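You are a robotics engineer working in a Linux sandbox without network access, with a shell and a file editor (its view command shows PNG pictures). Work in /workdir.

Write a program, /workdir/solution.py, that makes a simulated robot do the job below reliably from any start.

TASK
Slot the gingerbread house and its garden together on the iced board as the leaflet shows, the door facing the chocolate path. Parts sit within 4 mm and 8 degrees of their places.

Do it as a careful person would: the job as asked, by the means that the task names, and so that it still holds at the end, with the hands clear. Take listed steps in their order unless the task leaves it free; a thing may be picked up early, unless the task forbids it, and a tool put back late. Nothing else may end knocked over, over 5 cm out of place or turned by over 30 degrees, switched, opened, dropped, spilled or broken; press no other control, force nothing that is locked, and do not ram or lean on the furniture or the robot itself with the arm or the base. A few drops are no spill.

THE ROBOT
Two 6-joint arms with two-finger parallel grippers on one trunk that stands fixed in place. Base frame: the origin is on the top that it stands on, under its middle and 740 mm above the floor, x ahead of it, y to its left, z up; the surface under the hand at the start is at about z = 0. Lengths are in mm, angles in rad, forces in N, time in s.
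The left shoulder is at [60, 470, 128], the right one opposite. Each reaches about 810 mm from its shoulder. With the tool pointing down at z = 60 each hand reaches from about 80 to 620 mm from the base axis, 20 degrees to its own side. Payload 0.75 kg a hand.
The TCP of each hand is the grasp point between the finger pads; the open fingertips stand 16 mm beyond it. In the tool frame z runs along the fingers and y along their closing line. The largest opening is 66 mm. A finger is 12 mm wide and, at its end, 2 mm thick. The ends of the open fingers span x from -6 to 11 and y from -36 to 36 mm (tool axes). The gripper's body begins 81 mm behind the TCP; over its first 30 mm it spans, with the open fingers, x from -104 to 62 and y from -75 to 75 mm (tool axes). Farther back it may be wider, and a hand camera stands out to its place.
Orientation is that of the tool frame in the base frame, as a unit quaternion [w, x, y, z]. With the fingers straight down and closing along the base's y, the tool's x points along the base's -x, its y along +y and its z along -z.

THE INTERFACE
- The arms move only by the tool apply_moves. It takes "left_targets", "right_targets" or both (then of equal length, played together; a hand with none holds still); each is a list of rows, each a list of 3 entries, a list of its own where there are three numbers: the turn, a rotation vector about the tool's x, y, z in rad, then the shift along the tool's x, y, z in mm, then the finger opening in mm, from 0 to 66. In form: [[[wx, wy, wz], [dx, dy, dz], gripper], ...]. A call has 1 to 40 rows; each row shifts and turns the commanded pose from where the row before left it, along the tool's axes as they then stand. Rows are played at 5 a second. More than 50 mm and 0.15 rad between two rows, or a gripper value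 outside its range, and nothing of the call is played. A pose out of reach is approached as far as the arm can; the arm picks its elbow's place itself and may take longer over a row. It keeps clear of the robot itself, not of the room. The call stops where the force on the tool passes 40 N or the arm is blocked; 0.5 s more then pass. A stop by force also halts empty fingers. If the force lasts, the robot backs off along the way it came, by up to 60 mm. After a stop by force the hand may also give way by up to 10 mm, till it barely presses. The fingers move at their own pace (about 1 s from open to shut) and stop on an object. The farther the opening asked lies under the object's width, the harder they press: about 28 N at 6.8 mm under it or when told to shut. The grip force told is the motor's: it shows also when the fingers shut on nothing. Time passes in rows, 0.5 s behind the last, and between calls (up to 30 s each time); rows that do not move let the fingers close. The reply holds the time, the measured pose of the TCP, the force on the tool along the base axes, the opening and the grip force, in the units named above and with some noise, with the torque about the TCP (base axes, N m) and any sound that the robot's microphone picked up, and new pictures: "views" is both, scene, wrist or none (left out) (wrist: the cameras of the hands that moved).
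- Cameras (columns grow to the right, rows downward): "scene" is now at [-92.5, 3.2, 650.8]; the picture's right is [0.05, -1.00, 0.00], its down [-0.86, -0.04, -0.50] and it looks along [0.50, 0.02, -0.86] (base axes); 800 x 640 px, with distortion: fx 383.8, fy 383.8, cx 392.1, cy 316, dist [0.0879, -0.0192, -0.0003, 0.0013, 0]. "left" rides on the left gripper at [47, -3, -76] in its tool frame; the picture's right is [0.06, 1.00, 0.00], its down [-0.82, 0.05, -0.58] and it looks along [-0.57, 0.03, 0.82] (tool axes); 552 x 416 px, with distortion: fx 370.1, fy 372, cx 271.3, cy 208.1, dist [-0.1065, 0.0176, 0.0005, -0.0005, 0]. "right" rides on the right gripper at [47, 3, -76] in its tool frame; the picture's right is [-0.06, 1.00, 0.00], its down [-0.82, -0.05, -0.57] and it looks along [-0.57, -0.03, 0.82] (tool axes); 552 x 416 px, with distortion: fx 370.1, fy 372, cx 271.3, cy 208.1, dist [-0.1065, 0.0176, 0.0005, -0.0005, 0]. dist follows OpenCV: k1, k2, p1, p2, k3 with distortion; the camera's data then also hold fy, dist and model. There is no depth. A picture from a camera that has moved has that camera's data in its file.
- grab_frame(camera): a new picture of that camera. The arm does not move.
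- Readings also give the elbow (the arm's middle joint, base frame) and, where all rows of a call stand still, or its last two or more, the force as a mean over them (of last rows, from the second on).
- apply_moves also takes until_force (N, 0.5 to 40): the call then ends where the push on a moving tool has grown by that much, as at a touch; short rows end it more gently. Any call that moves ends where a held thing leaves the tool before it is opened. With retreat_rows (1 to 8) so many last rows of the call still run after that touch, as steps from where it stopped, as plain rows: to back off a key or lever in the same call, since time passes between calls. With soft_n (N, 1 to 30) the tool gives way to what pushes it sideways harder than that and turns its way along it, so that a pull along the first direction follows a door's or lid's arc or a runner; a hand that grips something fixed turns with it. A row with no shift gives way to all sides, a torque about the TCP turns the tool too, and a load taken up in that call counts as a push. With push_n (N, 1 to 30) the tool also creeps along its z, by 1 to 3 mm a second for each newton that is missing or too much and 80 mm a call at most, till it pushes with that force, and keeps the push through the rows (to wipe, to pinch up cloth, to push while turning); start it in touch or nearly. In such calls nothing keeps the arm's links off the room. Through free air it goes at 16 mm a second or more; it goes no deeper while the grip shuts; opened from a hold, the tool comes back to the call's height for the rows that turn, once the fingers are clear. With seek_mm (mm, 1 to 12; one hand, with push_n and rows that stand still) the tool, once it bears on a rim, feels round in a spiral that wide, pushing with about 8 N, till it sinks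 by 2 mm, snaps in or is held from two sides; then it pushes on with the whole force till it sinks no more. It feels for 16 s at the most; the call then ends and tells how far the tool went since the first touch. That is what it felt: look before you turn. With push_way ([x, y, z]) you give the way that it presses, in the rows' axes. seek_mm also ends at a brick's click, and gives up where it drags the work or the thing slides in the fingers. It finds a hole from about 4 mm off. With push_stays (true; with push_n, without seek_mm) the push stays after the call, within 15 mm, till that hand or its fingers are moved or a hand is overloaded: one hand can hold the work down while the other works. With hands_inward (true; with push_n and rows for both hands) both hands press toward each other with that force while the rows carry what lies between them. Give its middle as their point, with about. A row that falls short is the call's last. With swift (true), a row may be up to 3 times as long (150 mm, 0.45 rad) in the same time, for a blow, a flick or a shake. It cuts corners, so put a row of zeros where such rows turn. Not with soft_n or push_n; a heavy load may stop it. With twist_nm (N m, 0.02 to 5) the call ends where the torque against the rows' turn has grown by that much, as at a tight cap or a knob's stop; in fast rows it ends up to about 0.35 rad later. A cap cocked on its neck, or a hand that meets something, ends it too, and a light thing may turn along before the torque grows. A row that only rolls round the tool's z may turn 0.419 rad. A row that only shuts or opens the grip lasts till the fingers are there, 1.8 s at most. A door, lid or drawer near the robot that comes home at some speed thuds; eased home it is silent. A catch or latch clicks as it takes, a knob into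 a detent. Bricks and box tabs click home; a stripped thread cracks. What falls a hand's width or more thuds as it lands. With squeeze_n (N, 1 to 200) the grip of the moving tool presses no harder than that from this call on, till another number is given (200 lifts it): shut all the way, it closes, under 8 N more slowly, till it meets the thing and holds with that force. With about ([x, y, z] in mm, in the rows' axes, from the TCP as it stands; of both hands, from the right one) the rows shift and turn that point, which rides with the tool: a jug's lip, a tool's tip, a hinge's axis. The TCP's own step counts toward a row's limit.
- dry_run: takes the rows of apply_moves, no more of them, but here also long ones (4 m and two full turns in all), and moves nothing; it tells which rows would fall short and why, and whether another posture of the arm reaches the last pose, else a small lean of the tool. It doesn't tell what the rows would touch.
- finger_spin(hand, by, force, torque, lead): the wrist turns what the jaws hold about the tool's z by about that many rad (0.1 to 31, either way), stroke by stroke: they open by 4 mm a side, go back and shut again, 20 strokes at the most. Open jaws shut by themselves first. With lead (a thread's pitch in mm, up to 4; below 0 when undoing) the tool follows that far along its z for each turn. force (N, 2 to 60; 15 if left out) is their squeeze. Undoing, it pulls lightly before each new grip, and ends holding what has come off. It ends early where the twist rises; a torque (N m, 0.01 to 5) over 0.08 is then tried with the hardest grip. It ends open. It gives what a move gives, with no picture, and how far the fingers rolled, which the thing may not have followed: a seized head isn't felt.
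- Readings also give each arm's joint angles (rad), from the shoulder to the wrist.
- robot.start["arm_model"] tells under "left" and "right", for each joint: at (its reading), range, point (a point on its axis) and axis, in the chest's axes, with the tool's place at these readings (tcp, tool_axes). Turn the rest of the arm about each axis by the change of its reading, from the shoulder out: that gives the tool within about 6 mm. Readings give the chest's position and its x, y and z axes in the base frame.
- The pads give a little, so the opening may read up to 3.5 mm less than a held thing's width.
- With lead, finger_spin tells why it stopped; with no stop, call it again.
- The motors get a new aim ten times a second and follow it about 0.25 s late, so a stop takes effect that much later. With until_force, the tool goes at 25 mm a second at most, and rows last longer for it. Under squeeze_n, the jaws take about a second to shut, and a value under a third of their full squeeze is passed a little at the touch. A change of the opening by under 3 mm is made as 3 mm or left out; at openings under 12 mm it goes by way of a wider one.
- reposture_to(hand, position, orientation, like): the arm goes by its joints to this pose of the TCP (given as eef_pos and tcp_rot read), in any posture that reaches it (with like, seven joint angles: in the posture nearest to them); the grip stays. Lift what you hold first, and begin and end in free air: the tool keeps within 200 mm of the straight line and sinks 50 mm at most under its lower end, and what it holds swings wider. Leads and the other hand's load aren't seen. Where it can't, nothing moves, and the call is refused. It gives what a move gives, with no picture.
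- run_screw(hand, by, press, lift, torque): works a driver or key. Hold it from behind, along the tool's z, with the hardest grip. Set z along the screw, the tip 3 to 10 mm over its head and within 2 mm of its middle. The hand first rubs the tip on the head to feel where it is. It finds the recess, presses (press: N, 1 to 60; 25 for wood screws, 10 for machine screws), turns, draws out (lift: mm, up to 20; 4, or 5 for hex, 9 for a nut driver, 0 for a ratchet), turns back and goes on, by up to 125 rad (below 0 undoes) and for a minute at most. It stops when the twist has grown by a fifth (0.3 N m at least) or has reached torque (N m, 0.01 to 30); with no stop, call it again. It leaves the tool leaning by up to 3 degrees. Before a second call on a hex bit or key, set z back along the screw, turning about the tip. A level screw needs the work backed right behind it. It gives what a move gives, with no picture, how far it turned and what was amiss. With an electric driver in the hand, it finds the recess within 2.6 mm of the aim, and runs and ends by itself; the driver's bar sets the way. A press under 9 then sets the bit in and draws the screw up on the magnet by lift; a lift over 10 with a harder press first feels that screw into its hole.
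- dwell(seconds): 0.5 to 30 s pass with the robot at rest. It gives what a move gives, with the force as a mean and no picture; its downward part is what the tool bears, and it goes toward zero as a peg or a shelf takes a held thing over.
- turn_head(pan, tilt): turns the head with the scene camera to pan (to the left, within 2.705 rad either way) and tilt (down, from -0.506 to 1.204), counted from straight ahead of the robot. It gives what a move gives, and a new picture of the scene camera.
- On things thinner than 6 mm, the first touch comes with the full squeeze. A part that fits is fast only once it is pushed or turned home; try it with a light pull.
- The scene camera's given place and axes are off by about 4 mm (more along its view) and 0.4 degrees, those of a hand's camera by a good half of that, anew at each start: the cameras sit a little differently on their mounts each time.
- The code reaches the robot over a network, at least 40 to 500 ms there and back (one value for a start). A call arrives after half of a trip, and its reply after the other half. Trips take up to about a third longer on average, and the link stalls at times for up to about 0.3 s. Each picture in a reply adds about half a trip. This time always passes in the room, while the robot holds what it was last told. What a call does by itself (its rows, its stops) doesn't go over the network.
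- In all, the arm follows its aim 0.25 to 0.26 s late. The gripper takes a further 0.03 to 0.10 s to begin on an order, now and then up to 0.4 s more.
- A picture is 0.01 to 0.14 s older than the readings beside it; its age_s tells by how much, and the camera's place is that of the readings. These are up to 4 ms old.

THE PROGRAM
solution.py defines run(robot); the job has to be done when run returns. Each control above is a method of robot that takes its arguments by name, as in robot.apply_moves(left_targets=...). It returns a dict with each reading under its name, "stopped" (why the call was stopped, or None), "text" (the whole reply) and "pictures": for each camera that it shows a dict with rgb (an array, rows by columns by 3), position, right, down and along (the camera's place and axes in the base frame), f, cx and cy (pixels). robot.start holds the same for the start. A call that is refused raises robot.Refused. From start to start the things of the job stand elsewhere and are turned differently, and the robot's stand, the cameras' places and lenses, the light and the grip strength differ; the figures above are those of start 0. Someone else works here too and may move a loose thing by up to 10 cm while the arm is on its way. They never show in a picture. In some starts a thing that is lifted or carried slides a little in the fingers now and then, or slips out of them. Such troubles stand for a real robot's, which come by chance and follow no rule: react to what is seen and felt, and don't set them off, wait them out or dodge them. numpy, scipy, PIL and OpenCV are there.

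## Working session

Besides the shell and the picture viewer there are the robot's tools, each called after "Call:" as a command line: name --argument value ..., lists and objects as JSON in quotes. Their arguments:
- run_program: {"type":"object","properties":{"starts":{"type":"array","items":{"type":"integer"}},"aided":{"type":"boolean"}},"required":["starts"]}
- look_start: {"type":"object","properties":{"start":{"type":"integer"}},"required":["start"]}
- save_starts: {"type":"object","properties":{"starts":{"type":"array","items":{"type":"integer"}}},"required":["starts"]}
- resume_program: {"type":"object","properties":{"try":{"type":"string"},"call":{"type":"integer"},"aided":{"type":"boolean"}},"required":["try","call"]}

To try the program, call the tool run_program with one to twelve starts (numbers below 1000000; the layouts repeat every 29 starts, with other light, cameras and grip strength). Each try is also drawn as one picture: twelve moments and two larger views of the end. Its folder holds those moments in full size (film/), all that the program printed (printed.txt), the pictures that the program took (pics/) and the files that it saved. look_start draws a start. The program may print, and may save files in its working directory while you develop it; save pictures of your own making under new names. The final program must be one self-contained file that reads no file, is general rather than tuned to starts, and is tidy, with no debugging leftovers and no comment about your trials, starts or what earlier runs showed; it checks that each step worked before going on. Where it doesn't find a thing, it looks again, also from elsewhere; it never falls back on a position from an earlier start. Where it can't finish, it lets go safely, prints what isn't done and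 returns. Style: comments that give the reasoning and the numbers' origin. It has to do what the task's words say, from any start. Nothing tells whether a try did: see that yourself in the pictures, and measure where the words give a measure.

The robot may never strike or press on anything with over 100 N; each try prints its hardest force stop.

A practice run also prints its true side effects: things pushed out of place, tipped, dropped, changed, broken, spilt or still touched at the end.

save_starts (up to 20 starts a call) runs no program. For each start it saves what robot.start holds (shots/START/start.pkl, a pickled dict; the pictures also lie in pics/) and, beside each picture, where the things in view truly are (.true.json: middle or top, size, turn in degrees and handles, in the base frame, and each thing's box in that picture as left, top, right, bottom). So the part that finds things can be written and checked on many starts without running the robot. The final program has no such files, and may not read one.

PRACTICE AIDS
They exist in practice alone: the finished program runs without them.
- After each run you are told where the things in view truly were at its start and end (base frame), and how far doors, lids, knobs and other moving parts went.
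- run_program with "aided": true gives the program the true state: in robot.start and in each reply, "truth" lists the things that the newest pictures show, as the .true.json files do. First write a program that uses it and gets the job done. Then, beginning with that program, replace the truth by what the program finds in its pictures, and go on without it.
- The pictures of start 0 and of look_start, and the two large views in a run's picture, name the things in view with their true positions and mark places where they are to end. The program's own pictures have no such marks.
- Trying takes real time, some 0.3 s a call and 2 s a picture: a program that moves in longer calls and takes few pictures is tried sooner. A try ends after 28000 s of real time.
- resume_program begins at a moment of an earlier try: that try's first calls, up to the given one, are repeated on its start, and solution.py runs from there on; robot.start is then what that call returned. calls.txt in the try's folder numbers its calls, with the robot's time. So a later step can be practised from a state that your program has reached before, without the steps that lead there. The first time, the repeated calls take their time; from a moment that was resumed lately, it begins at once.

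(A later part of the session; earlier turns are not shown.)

```bash
cd /workdir; cat src/40_room.py
```

```text
# --------------------------------------------------------------------------- the room

class Kind:
    """What is known of one sort of part: its shape, how it can rest, and where it can be pinched.
    A pinch is a point, the line along which the fingers close, the width there and a cost."""

    def __init__(self, shape, faces=(), pinches=(), rests=(np.eye(4), FLAT), twin_sides=True, red_spot=None):
        self.shape, self.rests, self.can_lie = shape, rests, np.ptp(shape.skin[:, 1]) < 10
        self.heft = np.prod(np.sort(np.ptp(shape.skin, axis=0))[1:]) / 12000       # about 1 for a wall
        self.spot, self.colour = (shape.middle(), BROWN) if red_spot is None else (np.array(red_spot), RED)
        self.turns = spin(Z, [0, 180] if twin_sides else [0])
        self.pinches = [((x, 0, z), Y, 8.0, 0.0) for x, z in faces] + list(pinches)


def both_sides(*points):
    return [(sense * x, z) for x, z in points for sense in (-1, 1)]


def across(x, z, width):
    """A pinch on the rim, for a part that lies flat. It holds less surely than one on the faces."""
    return (x, 0, z), X, width, 1.5


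GABLE_GRIPS = dict(faces=[(0, 98), (0, 85)] + both_sides((22, 84), (42, 66), (52, 50), (28, 12)),
                   pinches=[across(-57.3, 28, 15.4), across(57.3, 28, 15.4)])
KINDS = {
    "wall": Kind(wall_shape(), [(0, 74), (0, 60), (0, 16)] + both_sides((20, 72), (45, 30)),
                 [across(-53.3, 60, 17.4), across(53.3, 60, 17.4)]),
    "door gable": Kind(gable_shape(True), **GABLE_GRIPS),
    "window gable": Kind(gable_shape(False), **GABLE_GRIPS),
    "roof panel": Kind(roof_shape(), rests=[np.eye(4), spin(Y, 155), spin(Y, -158)], twin_sides=False,
                       pinches=[((50, 0, z), rot(Z, angle * DEG) @ X, 20, cost)
                                for angle in range(0, 180, 30) for z, cost in ((17, 0), (20, 0.5))]
                       + [((x, y, 4), Z, 8, 3) for x, y in ((16, 0), (76, 0), (46, -55), (46, 55))]),
    "chimney": Kind(chimney_shape(), rests=[np.eye(4), FLAT, spin(Y, 90), spin(X, 180)],
                    pinches=[((0, 0, z), way, width, 0) for z in (30, 22) for way, width in ((Y, 28), (X, 38))]),
    "tree": Kind(tree_shape(), [(0, 76), (0, 54), (0, 32), (0, 11)], [across(0, 10, 24)]),
    "man": Kind(man_shape(), [(0, 78), (0, 58), (0, 42), (0, 10)], [across(0, 46, 24.6), across(0, 79, 24.6)]),
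    "snowman": Kind(snowman_shape(), [(0, 78), (0, 62), (0, 36), (0, 12)], [across(0, 34, 41.6), across(0, 62, 29.6)]),
    "lollipop": Kind(lollipop_shape(), red_spot=(0, 0, 58),
                     rests=[spin(X, lean) @ spin(Z, roll) for lean in range(40, 125, 16) for roll in range(0, 180, 30)],
                     pinches=[((x, 0, 60), Y, 9, abs(x) / 12) for x in (0, -12, 12)] + [((0, 0, 58), X, 30, 1)]
                     + [((0, 0, z), rot(Z, angle * DEG) @ X, 6.5, cost)
                        for angle in (0, 15, 45, 90, 135, 165) for z, cost in ((33, 0.7), (15, 1.5))]),
    "fence": Kind(fence_shape(), [(0, 33), (0, 12)] + both_sides((20, 30)), [((0, 0, 25), Z, 50, 1.5)]),
}

# The kit comes packed: which part stands in which slot (x, y) of the rack and the tray.
RACK_SLOTS = [("wall", 0, -100), ("wall", 0, -50), ("door gable", 0, 0), ("window gable", 0, 50),
              ("snowman", 120, -100), ("man", 120, -50), ("tree", 120, 0), ("tree", 120, 50)]
TRAY_SLOTS = [("fence", 0, 0), ("fence", 0, 50)]
TRAY_HOLES = [(-32, -57), (20, -57)]
SLOT_FLOOR = 8.0
LOOSE = ["roof panel", "roof panel", "chimney", "lollipop", "lollipop"]
TABLE = (60, 620, -560, 560)        # the part of the table that the hands can work on
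FOUND = 0.42                        # support from which a thing counts as seen; plain wood gives 0.1 to 0.3


class Place:
    """Where a part belongs, in the board's axes. It goes in along its own z, depth mm from the first
    touch, and point (its own axes) has to find the way. Anchors are the places and spots that it sits on."""

    def __init__(self, name, T, depth=SLOT_DEPTH, point=(0, 0, 0), anchors=()):
        self.name, self.T, self.depth, self.point, self.anchors = name, T, depth, np.array(point, float), anchors
        self.part = None

    def goal(self, board):
        """Its pose in the room, moved along with the anchors: they have some play in their own slots."""
        if not self.anchors:
            return board.T @ self.T
        spots = np.array([spot for _, spot in self.anchors], float)
        moved = np.array([apply(place.part.local @ inverse(place.T), spot) for place, spot in self.anchors])
        span, middle = spots[1] - spots[0], spots.mean(0)
        turn = np.cross(span, moved[1] - moved[0])[2] / (span @ span)
        return board.T @ pose(rot(Z, turn), (*moved.mean(0)[:2], middle[2])) @ shift(-middle) @ self.T

    def miss(self, part, board):
        """How far the part is from this place: mm at its middle or its foot, and degrees."""
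        errors = inverse(board.T @ self.T) @ part.T @ part.kind.turns
        error = errors[norm(turn_of(errors)).argmin()]
        points = np.array([part.shape.middle(), self.point])
        return norm(apply(error, points) - points).max(), norm(turn_of(error)) / DEG


def leaflet_steps():
    """The leaflet's nine steps. The slots were measured on the board, which they are marked out on."""
    def in_slots(name, *spots, yaw=0):
        return [Place(name, level(x, y, BOARD_TOP - SLOT_DEPTH, yaw)) for x, y in spots]

    walls = in_slots("wall", (-45, 35), (45, 35), yaw=90)
    gables = [Place(name, level(0, y, BOARD_TOP), 80, (0, 0, 40), [(wall, (wall.T[0, 3], y, 80)) for wall in walls])
              for name, y in (("door gable", -5), ("window gable", 75))]
    roofs = [Place("roof panel", level(0, 35, BOARD_TOP + APEX, yaw) @ spin(Y, SLOPE) @ shift(X), 16, (30, 0, 0),
                   [(gable, (x, gable.T[1, 3], 130)) for gable in gables]) for yaw, x in ((0, 30), (180, -30))]
    chimney = Place("chimney", level(0, 35, 142.6), 10, (0, 0, 5), [(roof, (0, y, 148)) for roof, y in zip(roofs, (-35, 105))])
    return [walls, gables, roofs, [chimney], in_slots("tree", (-116, 60), (116, 60)),
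            in_slots("man", (-112, -45)) + in_slots("snowman", (112, -45)),
            in_slots("lollipop", (-36, -75), (36, -75)), in_slots("fence", (-98, -100), (98, -100))]


class Part(Thing):
    def __init__(self, name, T=np.eye(4), parent=None):
        super().__init__(name, KINDS[name].shape, T, parent)
        self.kind, self.place, self.known = KINDS[name], None, False


class Room:
    """Where everything is thought to be."""

    def __init__(self):
        self.board, self.leaflet = Thing("board", board_shape()), Thing("leaflet", leaflet_shape())
        self.rack = Thing("rack", stand_shape(-78, 163, -131, 76))
        self.tray = Thing("tray", stand_shape(-57, 198, -161, 71))
        self.fittings = []
        self.parts = [Part(name, level(x, y, SLOT_FLOOR), stand) for stand, slots in
                      ((self.rack, RACK_SLOTS), (self.tray, TRAY_SLOTS)) for name, x, y in slots]
        self.parts += [Part(name) for name in LOOSE]
        self.steps = leaflet_steps()

    def things(self, *without):
        return [thing for thing in self.fittings + [p for p in self.parts if p.known] if thing not in without]

    def relief(self, without):
        """A function for the height of what lies under points: a stand, the board, a flat part or the table."""
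        xs, ys = np.arange(TABLE[0] - 90, TABLE[1] + 90, 2), np.arange(TABLE[2] - 90, TABLE[3] + 90, 2)
        heights = np.zeros((len(xs), len(ys)))
        for thing in self.things(without, self.leaflet):
            points = apply(thing.T, thing.shape.skin)
            if points[:, 2].max() < 50:
                top = np.median(points[points[:, 2] > np.median(points[:, 2]) - 0.1, 2])
                cover = np.zeros(heights.shape, np.uint8)
                cv2.fillConvexPoly(cover, cv2.convexHull(np.int32((points[:, 1::-1] - (ys[0], xs[0])) / 2)), 1)
                heights = np.maximum(heights, cv2.erode(cover, np.ones((5, 5))) * top)
        limit = np.array(heights.shape) - 1
        return lambda at: heights[tuple(np.moveaxis(np.clip((at[..., :2] - (xs[0], ys[0])) / 2, 0, limit).astype(int), -1, 0))]

    def suspects(self, view):
        """Patches of biscuit brown or sweet red that nothing known accounts for, largest first: points 15 mm over the table."""
        patches = view.discounting(self.things()).patches([BROWN, RED])
        _, _, sizes, middles = cv2.connectedComponentsWithStats(cv2.morphologyEx(patches, cv2.MORPH_CLOSE, np.ones((3, 3))))
        rays = np.column_stack([(middles - view.centre) / view.focal, np.ones(len(middles))]) @ view.T[:3, :3].T
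        depths = (15 - view.T[2, 3]) / np.minimum(rays[:, 2], -1e-3)
        points, areas = view.T[:3, 3] + rays * depths[:, None], sizes[:, cv2.CC_STAT_AREA] * (depths / view.focal[0]) ** 2
        # A sweet on a wall covers some 40 square mm, a lollipop's disc 250 to 700.
        keep = (areas > 130) & (points[:, :2] > TABLE[::2]).all(1) & (points[:, :2] < TABLE[1::2]).all(1)
        keep &= ~hidden(points - 30 * X, view.T[:3, 3], self.leaflet.solids(), 0)
        keep[0] = False
        return points[keep][np.argsort(-areas[keep])]

    def find_fittings(self, view):
        """Finds the board, the leaflet and the two stands with what is packed in them, if not yet known."""
        for thing, step, yaws in ((self.board, 9, np.arange(0, 360, 5)), (self.leaflet, 8, np.arange(-120, -59, 3)),
                                  (self.rack, 5, np.arange(-150, -29, 4)), (self.tray, 4, np.arange(-150, -29, 4))):
            if thing in self.fittings:
                continue
            packed = [part for part in self.parts if part.parent is thing]
            group, fresh = Thing(thing.name, joined([thing] + packed, thing.T)), view.discounting(self.things())
            spots = grid(np.arange(TABLE[0], TABLE[1] + 60, step), np.arange(*TABLE[2:], step), [0])
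            if packed:
                spots = spots[fresh.near_patch(spots + 30 * Z, BROWN, 20)]
            poses = (shift(spots)[:, None] @ spin(Z, yaws)).reshape(-1, 4, 4)
            score = hunt([fresh], group, self.things(), poses, (4, 4, 1), (0.2, 0.2, 2), 8)
            if score > 0.3:
                thing.T = level(*group.T[:2, 3], 0, turn_of(group.T)[2] / DEG)
                self.fittings.append(thing)
                for part in packed:
                    part.known = True
        return len(self.fittings) == 4

    def find_part(self, views, part, near, radius):
        """Seeks a part within radius of near, in any way that it can have come to rest, and tells its score."""
        views, ground, kind = [view.discounting(self.things(part)) for view in views], self.relief(part), part.kind

        def plausible(points):
            return np.all([view.near_patch(points, kind.colour, 10) for view in views], 0)

        spots = grid(*2 * [np.arange(-radius, radius, 4)], [0]) + (*near[:2], 0)
        spots = spots[np.any([plausible(spots + height * Z) for height in (5, 20, 35, 50, 65)], 0)]
        poses = [self.tray.T @ level(x, y, SLOT_FLOOR) @ spin(Z, np.arange(0, 180, 15))
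                 for x, y in TRAY_HOLES if part.name == "lollipop"]
        for turned in (spin(Z, np.arange(0, 360, 9))[:, None] @ np.array(kind.rests) @ shift(-kind.spot)).reshape(-1, 4, 4):
            feet = spots[:, None] + apply(turned, part.shape.skin[::1 + len(part.shape.skin) // 30])
            settled = spots + Z * (ground(feet) - feet[..., 2]).max(1)[:, None]
            poses.append(shift(settled) @ turned)
        poses = np.concatenate(poses)
        return hunt(views, part, self.things(part), poses[plausible(apply(poses, kind.spot))], 2.5, 6, 11)
```

```bash
cd /workdir; cat src/50_arm.py dev/lib.py
```

```text
# --------------------------------------------------------------------------- moving

SQUEEZE = 6.0       # N; biscuit cracks at about 20 N, and two hands may hold one piece at a time
LEVER = np.array([450., 450, 350, 150, 200, 80])        # about how far each joint moves the hand, in mm per rad


def extent(side, a, b):
    """How far the tool shifts and turns from joint angles a to b, at its fastest rate."""
    T = forward(side, np.linspace(a, b, 9))
    steps = inverse(T[:-1]) @ T[1:]
    return 8 * norm(steps[:, :3, 3]).max(), max(8 * norm(turn_of(steps)).max(), np.abs(b - a).max())


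def dead_band(q):
    """By how much a joint's aim has to lead it before it gives way, backward and forward. This is
    friction as the readings show it, lopsided by the weight that shoulder and elbow carry."""
    reach = UPPER_ARM[0] * np.cos(q[1]) + UPPER_ARM[2] * np.sin(q[1]) + FOREARM * np.sin(q[1] + q[2])
    return np.array([[-3.5, -0.095 * reach, -16, -4, -6, -3], [3.5, 0, 4, 4, 6, 3]]) / 1000


class Arm:
    """One arm. Its true joint angles q are the motors' plus offsets that calibration finds."""

    def __init__(self, robot, side, both):
        self.robot, self.side, self.both = robot, side, both
        self.lens = robot.start["pictures"][side]
        self.camera = inverse(read_tool(robot.start, side)) @ camera_pose(self.lens)
        self.offset, self.opening, self.load = np.zeros(6), 66.0, None
        self.margin = 35.0      # till it is calibrated, the hand may be 25 mm from where it is read
        self.read(robot.start)
        self.aim, self.band = self.motors, dead_band(self.q)

    def read(self, reply):
        self.motors, self.gap = read_joints(reply, self.side), reply[self.side + "_finger_gap"]
        self.q = self.motors + self.offset
        self.T = forward(self.side, self.q)

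    def solids(self):
        return arm_solids(self.side, self.q, self.gap)

    def call(self, control, **arguments):
        try:
            reply = control(**arguments)
        except self.robot.Refused as refusal:
            raise Trouble(f"a move was refused: {refusal}") from refusal
        for arm in self.both:
            arm.read(reply)
        return reply

    def rezero(self):
        """Rows count from the commanded pose, which no reading tells; this sets it to the measured one."""
        self.aim, self.band = self.motors, dead_band(self.q)
        T = forward(self.side, self.aim)
        x, y, z, w = Rotation.from_matrix(T[:3, :3]).as_quat()
        self.call(self.robot.reposture_to, hand=self.side, position=T[:3, 3].tolist(), orientation=[w, x, y, z],
                  like=np.insert(self.aim * JOINT_SIGN[self.side], 2, 0).tolist())

    def play(self, aims, **options):
        """Commands these motor angles, one in each row."""
        for chunk in np.array_split(aims, 1 + (len(aims) - 1) // 40):
            T = forward(self.side, np.vstack([self.aim, chunk]))
            rows = [[turn_of(step).tolist(), step[:3, 3].tolist(), self.opening] for step in inverse(T[:-1]) @ T[1:]]
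            reply = self.call(self.robot.apply_moves, **{self.side + "_targets": rows}, **options)
            self.aim = chunk[-1]
            if reply["stopped"] or "out of reach" in reply["text"]:
                self.rezero()
                raise Trouble(f"the {self.side} arm stopped: {reply['stopped'] or 'out of reach'}")
        return reply

    def rest(self, rows, **options):
        """Aims at the middle of the dead band, where the joints do not creep."""
        return self.play([self.motors + self.band.mean(0)] * rows, **options)

    def set_opening(self, opening):
        if opening != self.opening:
            self.opening = float(opening)
            self.rest(7, squeeze_n=SQUEEZE)

    def travel(self, path):
        """Follows straight lines in joint space, at up to 150 mm/s, easing into each corner."""
        aims = []
        for a, b in zip(path, path[1:]):
            distance, turn = extent(self.side, a, b)
            count = int(max(distance / 30, turn / 0.12)) + 3
            pace = np.minimum(np.minimum(np.arange(count) + 1, count - np.arange(count)), 3)
            forward_share = np.clip(0.5 + (b - a) / 0.04, 0, 1)
            for q in a + np.outer(np.cumsum(pace) / pace.sum(), b - a):
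                back, ahead = dead_band(q)
                aims.append(q - self.offset + back + (ahead - back) * forward_share)
        self.play(aims + aims[-1:])
        self.band = dead_band(self.q)

    def nudge(self, goal, point):
        """One small step toward a tool pose. The robot ignores turns under about 0.6 degrees,
        so if the tool is aligned that well, the three big joints alone bring point (tool axes) home."""
        step = solve_joints(self.side, goal) - self.q
        J = jacobian(self.side, self.q)
        J = J[:3] + np.cross(J[3:].T, self.T[:3, :3] @ point).T
        if norm(turn_of(inverse(self.T) @ goal)) < 0.7 * DEG:
            step = np.r_[np.linalg.solve(J[:, :3], apply(goal, point) - apply(self.T, point)), 0, 0, 0]
        if np.abs(step).max() > 0.1 or norm(J @ step) > 25:
            raise Trouble(f"the {self.side} arm is far from where it should be")
        moving, way, joints = np.abs(step) * (norm(J.T) + 60) > 0.3, (step > 0).astype(int), np.arange(6)
        self.play([self.motors + step * moving + np.where(moving, self.band[way, joints], self.band.mean(0))])
        # What lead was left over is the better figure for the next step that way.
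        self.band[way, joints] = np.where(moving, self.aim - self.motors, self.band[way, joints])

    def miss(self, goal, point):
        return apply(goal, point) - apply(self.T, point)

    def settle(self, goal, point, way):
        """Brings point within 0.6 mm of its goal across way, the direction in which it will go on."""
        if norm(self.miss(goal, point)) > 8 or norm(turn_of(inverse(self.T) @ goal)) > 2.5 * DEG:
            self.travel([self.q, solve_joints(self.side, goal)])
        for attempt in range(8):
            miss = self.miss(goal, point)
            if (norm(np.cross(miss, way)) < 0.6 + 0.07 * attempt and abs(miss @ way) < 2.5
                    and norm(turn_of(inverse(self.T) @ goal)) < 0.9 * DEG):
                break
            self.nudge(goal, point)

    def slide(self, goal, point, way, pace):
        """Goes along way to goal in steps of pace mm, keeping point on its line, and tells how far short it ended.
        The arm yields about 3.6 N a mm, so giving up after 3.5 mm of lost motion limits the push to some 15 N."""
        lost = 0.0
        for _ in range(int(2 * abs(self.miss(goal, point) @ way) / pace) + 8):
            left = self.miss(goal, point) @ way
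            if left < 0.6 or lost > 3.5:
                break
            step = min(left, max(left / 3, 2.0), pace if lost < 1 else 2.0)
            self.nudge(shift((step - left) * way) @ goal, point)
            made = left - self.miss(goal, point) @ way
            lost = max(lost + step - made - 0.5 * made, 0)
        if lost > 3.5:
            self.band = dead_band(self.q)
        return self.miss(goal, point) @ way


import sys,pickle,glob,time,json
sys.path.insert(0,'/workdir/dev')
for f in sorted(glob.glob('/workdir/src/[1-8]*.py')): exec(compile(open(f).read(),f,'exec'))
np.set_printoptions(suppress=True,linewidth=200,precision=2)
def overlay(view,things,others=None,s=2,crop=None,robot=False):
    im=cv2.resize(view.rgb,None,fx=s,fy=s,interpolation=cv2.INTER_CUBIC)
    for t in things:
        m=view.visible_marks(t,others if others is not None else things)
        if not len(m): continue
        uv,n,_=view.edges(m,t.T);off,cl=view.match(m,uv,n,2)
        for p,o,c in zip(uv,off,cl):
            col=(0,255,0) if c>0 and abs(o)<.8 else (255,255,0) if c>0 else (255,0,255)
            cv2.circle(im,tuple(np.round(((p+.5)*s-.5)*8).astype(int)),8,col,-1,cv2.LINE_AA,3)
    if robot:
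        g=grid(np.arange(0,view.size[0],6),np.arange(0,view.size[1],6));P=np.c_[(g-view.centre)/view.focal,np.ones(len(g))]*900
        for p in g[hidden(P,np.zeros(3),view.robot,1.5)]: cv2.circle(im,tuple((p*s).astype(int)),1,(0,160,255),-1)
    if crop is not None:
        c=view.pixels(apply(inverse(view.T),crop[0]))*s;w,h=crop[1:]
        im=cv2.getRectSubPix(im,(w,h),(float(round(c[0]))+.5*(w%2==0),float(round(c[1]))+.5*(h%2==0)))
    return im
def montage(ims,n,path='/workdir/tmp/m.png'):
    h=max(i.shape[0] for i in ims);w=max(i.shape[1] for i in ims)
    ims=[cv2.copyMakeBorder(i,0,h-i.shape[0],0,w-i.shape[1],0) for i in ims]
    ims+=[ims[0]*0]*(-len(ims)%n)
    cv2.imwrite(path,np.vstack([np.hstack(ims[i:i+n]) for i in range(0,len(ims),n)])[...,::-1])
def label(im,t):
    im=im.copy();cv2.putText(im,t,(4,16),0,.5,(0,0,0),3);cv2.putText(im,t,(4,16),0,.5,(255,255,0),1);return im
def logview(l):
    side=l['side'];p=l['o']['pictures'][side];o=l['o']
    rs=hand_solids(l['T'],o[side+'_finger_gap'])
    rs=hand_solids(l['Tc']@inverse(camera_pose(p))@read_tool(o,side),o[side+'_finger_gap'])
    if l.get('holder') is not None: rs+=hand_solids(l['holder'],o[('left' if side=='right' else 'right')+'_finger_gap'])
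    return View(p,l['Tc'].copy(),rs)
def truth_of(o):
    t=o['truth'];return t['things'] if isinstance(t,dict) else t

LEAF={0:(517,-199,-85),1:(527,-233,-87),2:(516,-236,-90),3:(526,-259,-87),4:(518,-231,-91),5:(514,-301,-86),6:(533,-308,-85),7:(505,-293,-91),8:(513,-254,-96),9:(535,-297,-88),10:(492,-294,-91),11:(518,-285,-92),12:(523,-273,-87),13:(526,-235,-88),14:(524,-247,-95),15:(497,-262,-89),16:(470,-244,-87),17:(510,-232,-94),18:(519,-269,-94),19:(514,-289,-88),20:(461,-283,-91),21:(526,-224,-92),22:(467,-311,-87),23:(505,-288,-81),24:(502,-281,-98),25:(488,-241,-91),26:(497,-293,-89),27:(525,-224,-87),28:(509,-226,-92)}
def true_room(n):
    tr=json.load(open(f'/workdir/shots/{n}/pics/000_scene.true.json'))['things'];room=Room()
    def named(k): return [t for t in tr if k in t['name']]
    b=named('iced')[0];room.board.T=level(*b['centre'][:2],0,b['yaw'])
    d=named('door')[0];room.rack.T=level(*d['centre'][:2],0,d['yaw'])
    f=min(named('fence'),key=lambda t:t['centre'][0]);room.tray.T=level(*f['centre'][:2],0,f['yaw'])
    x,y,a=LEAF[n];room.leaflet.T=level(x,y,0,a)
    room.fittings=[room.board,room.leaflet,room.rack,room.tray]
    for p,t in zip(room.parts[10:],named('roof')+named('chim')+named('lolli')):
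        R=spin(Z,t['yaw'])@spin(X,t['tilt'])
        if p.name=='chimney' and t['tilt']>80 and t['centre'][2]>16: R=spin(Z,t['yaw'])@spin(Y,90)
        p.T=shift(t['centre'])@R@shift(-p.shape.middle())
    for p in room.parts: p.known=True
    return room
def desc(g):
    return '%s w%.0f z%s x%s b%d c%.1f'%(apply(g['T'],PINCH).round(),g['width'],g['T'][:3,2].round(1),g['T'][:3,0].round(1),g['back'],g['cost'])
def why(room,side,part,P,lift,top=3):
    res=[]
    for g in all_grips(part.kind):
        tool=P@g['T'];qs=solve_joints(side,np.array([tool,tool@shift(-g['back']*Z),shift(lift)@tool]))
        if joint_room(qs[0])<-0.1: continue
        op=np.array([g["width"]+SPARE]*2+[g['width']])
        c=clearance(side,qs,op,solids_of(room.things(part)))
        res.append((min(c.min(),100*joint_room(qs).min()),g,qs,op,c))
    for _,g,qs,op,c in sorted(res,key=lambda r:-r[0])[:top]:
        k=c.argmin();d={t.name:clearance(side,qs[k,None],op[k],t.solids())[0] for t in room.things(part)};d['room']=clearance(side,qs[k,None],op[k],[])[0]-.001
        print('     ',side,desc(g),'gaps',c.round(1),min(d,key=d.get),'room',joint_room(qs).round(2),qs[joint_room(qs).argmin()].round(1))
```

```bash
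cd /workdir; cat src/60_plan.py dev/f1.py
```

```text
# --------------------------------------------------------------------------- keeping clear

FAR = 40.0      # gaps wider than this are all alike


def post(x, y, radius, height):
    return Solid((x - radius, -height, y - radius), (x + radius, 0, y + radius), [circle(x, y, radius)]), FLAT


# The table, the trunk, and the room's wall, which stands about 130 mm to the left of the left shoulder.
FURNITURE = [(Solid((-900, -900, -300), (900, 900, 0)), np.eye(4)), post(-30, 0, 60, 700),
             (Solid((-900, 585, 0), (900, 900, 900)), np.eye(4))]
SHOULDER_ZONES = [post(x, y, 115, 450) for x, y, _ in SHOULDER.values()]       # the robot refuses a hand in there


def gaps(points, radii, solids):
    """For each set of balls, the narrowest gap to any of the solids."""
    result = np.full(len(points), FAR)
    low, high = points.min(1) - np.max(radii), points.max(1) + np.max(radii)
    for solid, T in solids:
        centre, half = T[:3, :3] @ solid.middle + T[:3, 3], np.abs(T[:3, :3]) @ solid.half
        near = norm(np.maximum(np.maximum(low - centre, centre - high) - half, 0)) < np.maximum(result, 1e-9)
        if near.any():
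            local = (points[near] - T[:3, 3]) @ T[:3, :3]
            result[near] = np.minimum(result[near], (solid.distance(local) - radii).min(1))
    return result


def clearance(side, q, opening, solids, cargo=None):
    """For each set of joint angles, how near the arm comes to anything; cargo are points in the tool's axes."""
    *frames, tool = links(side, q)
    limbs = np.concatenate([apply(frame, balls) for frame, balls in zip(frames, LINK_BALLS)], 1)
    result = gaps(limbs, LINK_RADIUS, solids + FURNITURE)
    hand = hand_at(tool, opening)
    solids, split = solids + FURNITURE + SHOULDER_ZONES, 2 * len(FINGER_BALLS)
    groups = [(hand[:, :split], HAND_BALLS[:split, 3]), (hand[:, split:], HAND_BALLS[split:, 3])]
    for points, radii in groups + ([] if cargo is None else [(apply(tool, cargo), 1.0)]):
        result = np.minimum(result, gaps(points, radii, solids))
    # With the wrist folded far, the palm would meet the forearm, which is 50 mm thick.
    folded = (hand[:, split:] - frames[1][:, None, :3, 3]) @ frames[1][:, :3, :3]
    return np.where(((norm(folded[..., :2]) < 28) & (folded[..., 2] < FOREARM - 40)).any(1), -1, result)


def plan_path(side, start, goal, gap_at, margin, random):
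    """A path of straight lines in joint space that keeps margin; near its ends only what they keep themselves.
    It is the shortest way through a cloud of poses, whose lines are checked only when they are wanted."""
    ends = np.array([start, goal])
    end_gaps = gap_at(ends)

    def clear(q):
        away = norm((q[:, None] - ends) * LEVER)
        return gap_at(q) >= np.minimum(margin, (end_gaps - 1 + margin / 100 * away).min(1))

    def line_clear(a, b):
        distance, turn = extent(side, a, b)
        q = np.linspace(a, b, int((distance + 130 * turn) / 12) + 3)[1:-1]
        return clear(q[len(q) // 8::4]).all() and clear(q).all()

    if line_clear(start, goal):
        return [start, goal]
    nodes, checked = ends, {(0, 1): False}
    tools, between = forward(side, ends)[:, None], forward(side, np.linspace(start, goal, 6)[1:-1])[:, None]
    steps = np.outer([30, 70, 130, 200], Z)
    fresh = np.concatenate([shift(steps) @ tools, tools @ shift(-steps), shift(steps) @ between]).reshape(-1, 4, 4)
    fresh = solve_joints(side, fresh)
    for spread in (0.25, 0.45, 0.7):
        fresh = np.vstack([fresh, start + random.random((30, 1)) * (goal - start) + random.normal(0, spread, (30, 6))])
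        fresh = np.clip(fresh, JOINT_LOW, JOINT_HIGH)
        nodes, fresh = np.vstack([nodes, fresh[clear(fresh)]]), fresh[:0]
        lengths = norm((nodes[:, None] - nodes) * LEVER) + 40
        for _ in range(60):
            for (i, j), good in checked.items():
                if not good:
                    lengths[i, j] = lengths[j, i] = 0
            came_from = dijkstra(lengths, indices=1, return_predecessors=True)[1]
            if came_from[0] < 0:
                break
            chain = [0]
            while chain[-1] != 1:
                chain.append(came_from[chain[-1]])
            for line in map(tuple, np.sort(np.column_stack([chain[:-1], chain[1:]]))):
                if line not in checked:
                    checked[line] = line_clear(*nodes[list(line)])
                if not checked[line]:
                    break
            else:
                return list(nodes[chain])
    return None


def viewpoints(arm, target, solids, distances, lowest):
    """Joint angles from which the arm's camera faces target, from all round and at least lowest degrees up.
    The target lies 22 degrees off the tool's axis, in the part of the picture that the fingers leave free."""
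    azimuth, elevation, distance = grid(np.arange(0, 360, 24), np.arange(lowest, 80, 16), distances).T
    rays = -(rot(Z, azimuth * DEG) @ rot(Y, -elevation * DEG))[:, :, 0]
    eyes = pose(axes_from(rays, Z), target - rays * distance[:, None])
    q = solve_joints(arm.side, eyes[:, None] @ spin(Z, np.arange(0, 360, 45)) @ spin(Y, 22) @ shift(-arm.camera[:3, 3]))
    effort = np.where(joint_room(q) > 0.05, norm((q - arm.q) * LEVER), np.inf)
    chosen = []
    for _ in range(3):      # the handiest roll that is clear
        rows = np.flatnonzero(np.isfinite(effort).any(1))
        best = effort[rows].argmin(1)
        good = clearance(arm.side, q[rows, best], arm.opening, solids) >= min(arm.margin + 6, FAR)
        chosen += list(q[rows, best][good])
        effort[rows, best], effort[rows[good]] = np.inf, np.inf
    return np.reshape(chosen, (-1, 6))


# --------------------------------------------------------------------------- choosing grips
# A grip is the tool's pose in the part's axes, the width pinched, how far back
# along the tool the open fingers are clear of the part, and a cost.

GRIP = np.dtype([("T", float, (4, 4)), ("width", float), ("back", float), ("cost", float)])
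SPARE = 7.0         # the fingers need to open at least so much beyond the part
TILTS = np.r_[np.arange(0, 360, 15), -22.5, -7.5, 7.5, 22.5] - 90


def way_out(shape, grips):
    """Sets how far each grip has to back off, and tells which fit the part, both shut and on that way."""
    radii = np.where(HAND_SLIDE.any(1), 0, HAND_BALLS[:, 3] + 4)
    free = gaps(hand_at(grips["T"], grips["width"]), radii, shape.solids) > -1
    going, points = free.copy(), hand_at(grips["T"], grips["width"] + SPARE)
    for back in range(0, 121, 6):
        if going.any():
            gap = gaps(points[going] - back * grips["T"][going, None, :3, 2], radii, shape.solids)
            grips["back"][going], free[going] = back, gap > 1.5
            going[going] = (gap > 1.5) & (gap < 11)
    return free & ~going


@functools.cache
def all_grips(kind):
    """All round each pinch, most finely from above, and either way round."""
    grips = []
    for point, line, width, cost in kind.pinches:
        frames = pose(axes_from(line, Z if abs(line[2]) < 0.5 else X), point) @ spin(X, 90)
        frames = (frames @ spin(Y, TILTS))[:, None] @ spin(Z, [0, 180])
        for T in frames.reshape(-1, 4, 4) @ shift(-PINCH):
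            grips.append((T, width, 0, cost))
            # For a part that lies on the table, the fingertips may pass its middle by under 3 mm only.
            down = np.cross(line, Z) * np.sign(np.cross(line, Z) @ T[:3, 2])
            if kind.can_lie and width != 8 and down @ T[:3, 2] > 0.5:
                beyond = ((apply(T, FINGER_TIP) - point) @ down).max()
                grips.append((shift((2.7 - beyond) * down) @ T, width, 0, cost + 0.5))
    grips = np.array(grips, GRIP)
    grips = grips[way_out(kind.shape, grips)]
    grips["cost"] += grips["back"] / 100
    return grips


def reach_cost(side, kind, P, grips, slack=0.0):
    """The joint angles for holding a part at P by the grips, and a cost: for joints near their
    limits and for the twist that the part's weight puts on the pinch. Out of reach it is infinite."""
    tool = P @ grips["T"]
    q = solve_joints(side, tool)
    room = joint_room(q) + slack
    arm = apply(P, kind.shape.middle()) - apply(tool, PINCH)
    twisting = np.abs((np.cross(arm, Z) * tool[..., :3, 1]).sum(-1)) * kind.heft / 20
    return q, np.where(room > 0, 0.12 / (np.abs(room) + 0.05) + twisting, np.inf)


def dock_cost(side, kind, P, lift, grips, solids, slack=0.0):
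    """The cost of each grip for taking up or setting down a part at P: the open hand
    must be able to come and go along its own axis, and the shut one along lift."""
    q, cost = reach_cost(side, kind, P, grips, slack)
    tool, gap = P @ grips["T"], np.full(len(grips), FAR)
    for back, up in ((0, 0), (1, 0), (0, 1), (0.5, 0), (0, 0.5)):
        good = np.flatnonzero(np.isfinite(cost))
        if not len(good):
            break
        there = solve_joints(side, shift(up * lift) @ tool[good] @ shift(np.outer(-back * grips["back"][good], Z)))
        width = grips["width"][good]
        gap[good] = np.minimum(gap[good], clearance(side, there, width + (0 if up else SPARE), solids))
        fine = (joint_room(there) > -slack) & (np.abs(there - q[good]).max(1) < 0.9) & (gap[good] > 1 - 15 * slack)
        cost[good[~fine]] = np.inf
    return cost + 6 / (np.clip(gap, 0, 20) + 1)


def hands_apart(grip, others):
    """How far the hand on one grip stays from the other hand on each of the others, as either comes or goes."""
    gap = np.full(len(others), FAR)
    for own_back, other_back in ((0, 0), (0, 0.5), (0.5, 0), (0, 1), (1, 0)):
        good = np.flatnonzero(gap > 3)
        if len(good):
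            own = grip["T"] @ shift(-own_back * grip["back"] * Z)
            T = others["T"][good] @ shift(np.outer(-other_back * others["back"][good], Z))
            points = hand_at(T, others["width"][good] + SPARE)
            gap[good] = np.minimum(gap[good], gaps(points, HAND_BALLS[:, 3], hand_solids(own, grip["width"] + SPARE)))
    return gap


def best_few(grips, cost, count):
    """The cheapest feasible grips, with this cost added to their own."""
    grips = grips.copy()
    grips["cost"] += cost
    grips = grips[np.argsort(grips["cost"])[:count]]
    return grips[np.isfinite(grips["cost"])]


# How a part gets to its place: which arm holds it by which grip and, unless that grip will do, the
# pose at which it is passed on: to a second grip in the air, or by being set down.
Route = collections.namedtuple("Route", "cost side grip via second", defaults=(None, None))
NO_ROUTE = Route(np.inf, None, None)
OTHER = {"left": "right", "right": "left"}


def route_by_handover(kind, side, firsts, seconds, solids, random):
    """The best pose over the middle of the table at which side passes the part to the other hand; low is safer."""
    count, best = 2500, NO_ROUTE
    lean = Rotation.random(count, random).as_rotvec() * random.random((count, 1))
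    H = (pose(rot(Z, random.uniform(0, 7, count)) @ rot(lean), random.uniform((120, -130, 80), (420, 130, 300), (count, 3)))
         @ shift(-kind.shape.middle()))
    H = H[gaps(apply(H, kind.shape.skin[::4]), 0, solids + FURNITURE) > 30]
    reach = {}
    for first in firsts:
        if not len(seconds) or first["cost"] + seconds["cost"].min() + 2 > best.cost:
            break
        apart = hands_apart(first, seconds)
        for index in np.argsort(np.where(apart > 3, seconds["cost"] + 12 / np.maximum(apart, 1), np.inf))[:3]:
            if apart[index] <= 3:
                break
            second = seconds[index]
            if index not in reach:
                reach[index] = reach_cost(OTHER[side], kind, H, second)
            (q1, cost1), (q2, cost2) = reach_cost(side, kind, H, first), reach[index]
            cost = first["cost"] + second["cost"] + 12 / apart[index] + cost1 + cost2 + H[:, 2, 3] / 200
            tries = np.argsort(cost)[:40]
            tries = tries[cost[tries] < best.cost]
            for own, q, grip in ((side, q1, first), (OTHER[side], q2, second)):
                if len(tries):
                    back = solve_joints(own, H[tries] @ grip["T"] @ shift(-grip["back"] * Z))
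                    gap = np.minimum(*(clearance(own, at, grip["width"] + SPARE, solids) for at in (q[tries], back)))
                    tries = tries[(gap > 18) & (joint_room(back) > 0.03) & (np.abs(back - q[tries]).max(1) < 0.9)]
            for k in tries:
                giver = arm_solids(side, q1[k], first["width"])
                taker = arm_solids(OTHER[side], q2[k], second["width"])
                if min(clearance(OTHER[side], q2[k, None], 66, giver[:3]), clearance(side, q1[k, None], 66, taker[:3])) > 15:
                    best = Route(cost[k], side, first, H[k], second)
                    break
    return best


def table_poses(kind, rest, solids):
    """Poses in which the part lies on free table."""
    poses = (shift(grid(np.arange(90, 540, 20), np.arange(-300, 301, 30), [0]))[:, None]
             @ spin(Z, np.arange(0, 360, 30))).reshape(-1, 4, 4)
    poses = poses @ shift(-apply(rest, kind.shape.skin)[:, 2].min() * Z) @ rest @ shift(-kind.shape.middle() * (1, 1, 0))
    skin = kind.shape.skin[::1 + len(kind.shape.skin) // 60]
    return poses[gaps(apply(poses, skin), 0, solids + FURNITURE[1:] + SHOULDER_ZONES) > 14]


def route_by_table(kind, side, firsts, seconds, solids, poses):
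    """The best of the poses for side to set the part down, so that an arm can take it by one of its seconds."""
    best = NO_ROUTE
    for taker, goals in seconds.items():
        if not len(goals) or not len(firsts) or not len(poses):
            continue
        steps = ((side, firsts), (taker, goals))
        hope = sum((reach_cost(arm, kind, poses[:, None], grips[:12])[1] + grips["cost"][:12]).min(1) for arm, grips in steps)
        for k in np.argsort(hope)[:40:2]:
            if hope[k] + 1 > best.cost:
                break
            first, second = (grips["cost"] + dock_cost(arm, kind, poses[k], 25 * Z, grips, solids) for arm, grips in steps)
            if first.min() + second.min() < best.cost:
                best = Route(first.min() + second.min(), side, firsts[first.argmin()], poses[k])
    return best


HOVER = 18.0        # how far over its first touch a part is held to be looked at


def lift_of(part):
    """The straight move that frees a part from where it rests."""
    return 28 * Z if part.place is None else (part.place.depth + HOVER) * part.T[:3, 2]


def place_costs(side, kind, goal, place, grips, solids, slack=0.0):
    """For each way round that the part can sit, the cost of each grip there."""
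    return np.array([dock_cost(side, kind, goal @ turn, (place.depth + HOVER) * goal[:3, 2], grips, solids, slack)
                     for turn in kind.turns])


def find_route(room, part, place, held, random):
    """The cheapest Route to the place. held is None, or the side and the grip that have the part now;
    that grip is judged more leniently, so that a little play in it does not overturn the plan."""
    kind, solids, goal = part.kind, solids_of(room.things(part)), place.goal(room.board)
    grips, routes = all_grips(kind), [NO_ROUTE]
    if held:
        side, grip = held
        firsts = {side: grip}
        routes.append(Route(place_costs(side, kind, goal, place, grip, solids, 0.06).min() - 3, side, grip[0]))
        if np.isfinite(routes[-1].cost):
            return routes[-1]
    at_place = {side: place_costs(side, kind, goal, place, grips, solids).min(0) for side in OTHER}
    seconds = {side: best_few(grips, cost, 50) for side, cost in at_place.items()}
    if not held:
        at_start = {side: dock_cost(side, kind, part.T, lift_of(part), grips, solids) for side in OTHER}
        firsts = {side: best_few(grips, cost, 30) for side, cost in at_start.items()}
        for side in OTHER:
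            routes += [Route(grip["cost"], side, grip) for grip in best_few(grips, at_start[side] + at_place[side], 1)]
    # Passing a part on costs as much as a very tight grip would.
    for side in firsts if min(route.cost for route in routes) > 8 else ():
        passes = [route_by_handover(kind, side, firsts[side], seconds[OTHER[side]], solids, random)]
        if part.name in ("roof panel", "chimney"):
            passes.append(route_by_table(kind, side, firsts[side], seconds, solids, table_poses(kind, np.eye(4), solids)))
        routes += [route._replace(cost=route.cost + 3) for route in passes]
    # Failing that, the other hand takes it by any plain grip, and the search starts again from there.
    for side in firsts if min(route.cost for route in routes) == np.inf and any(map(len, seconds.values())) else ():
        plain = best_few(grips, random.random(len(grips)), 60)
        routes.append(route_by_handover(kind, side, firsts[side], plain, solids, random))
    return min(routes, key=lambda route: route.cost)


from lib import *
t=time.time()
for k,kind in KINDS.items():
    g=all_grips(kind);print(k,len(g),round(kind.heft,2),'%.1fs'%(time.time()-t),end='; ')
print()
rng=np.random.default_rng(0)
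for n in map(int,sys.argv[1:]):
    room=true_room(n);out=[];t=time.time()
    for step in room.steps:
        for place in sorted(step,key=lambda p:-(room.board.T@p.T)[:2,3].sum()):
            rs=[(find_route(room,p,place,None,rng),p) for p in room.parts if p.name==place.name and p.place is None]
            r,p=min(rs,key=lambda x:x[0].cost)
            out.append('%s:%s%s%.0f'%(place.name[:3],(r.side or '?')[0].upper(),'' if r.via is None else 't' if r.second is None else 'h',r.cost))
            p.T=room.board.T@place.T;p.ride(room.board);p.place=place;place.part=p
    print(n,' '.join(out),'%.0fs'%(time.time()-t),flush=True)
```

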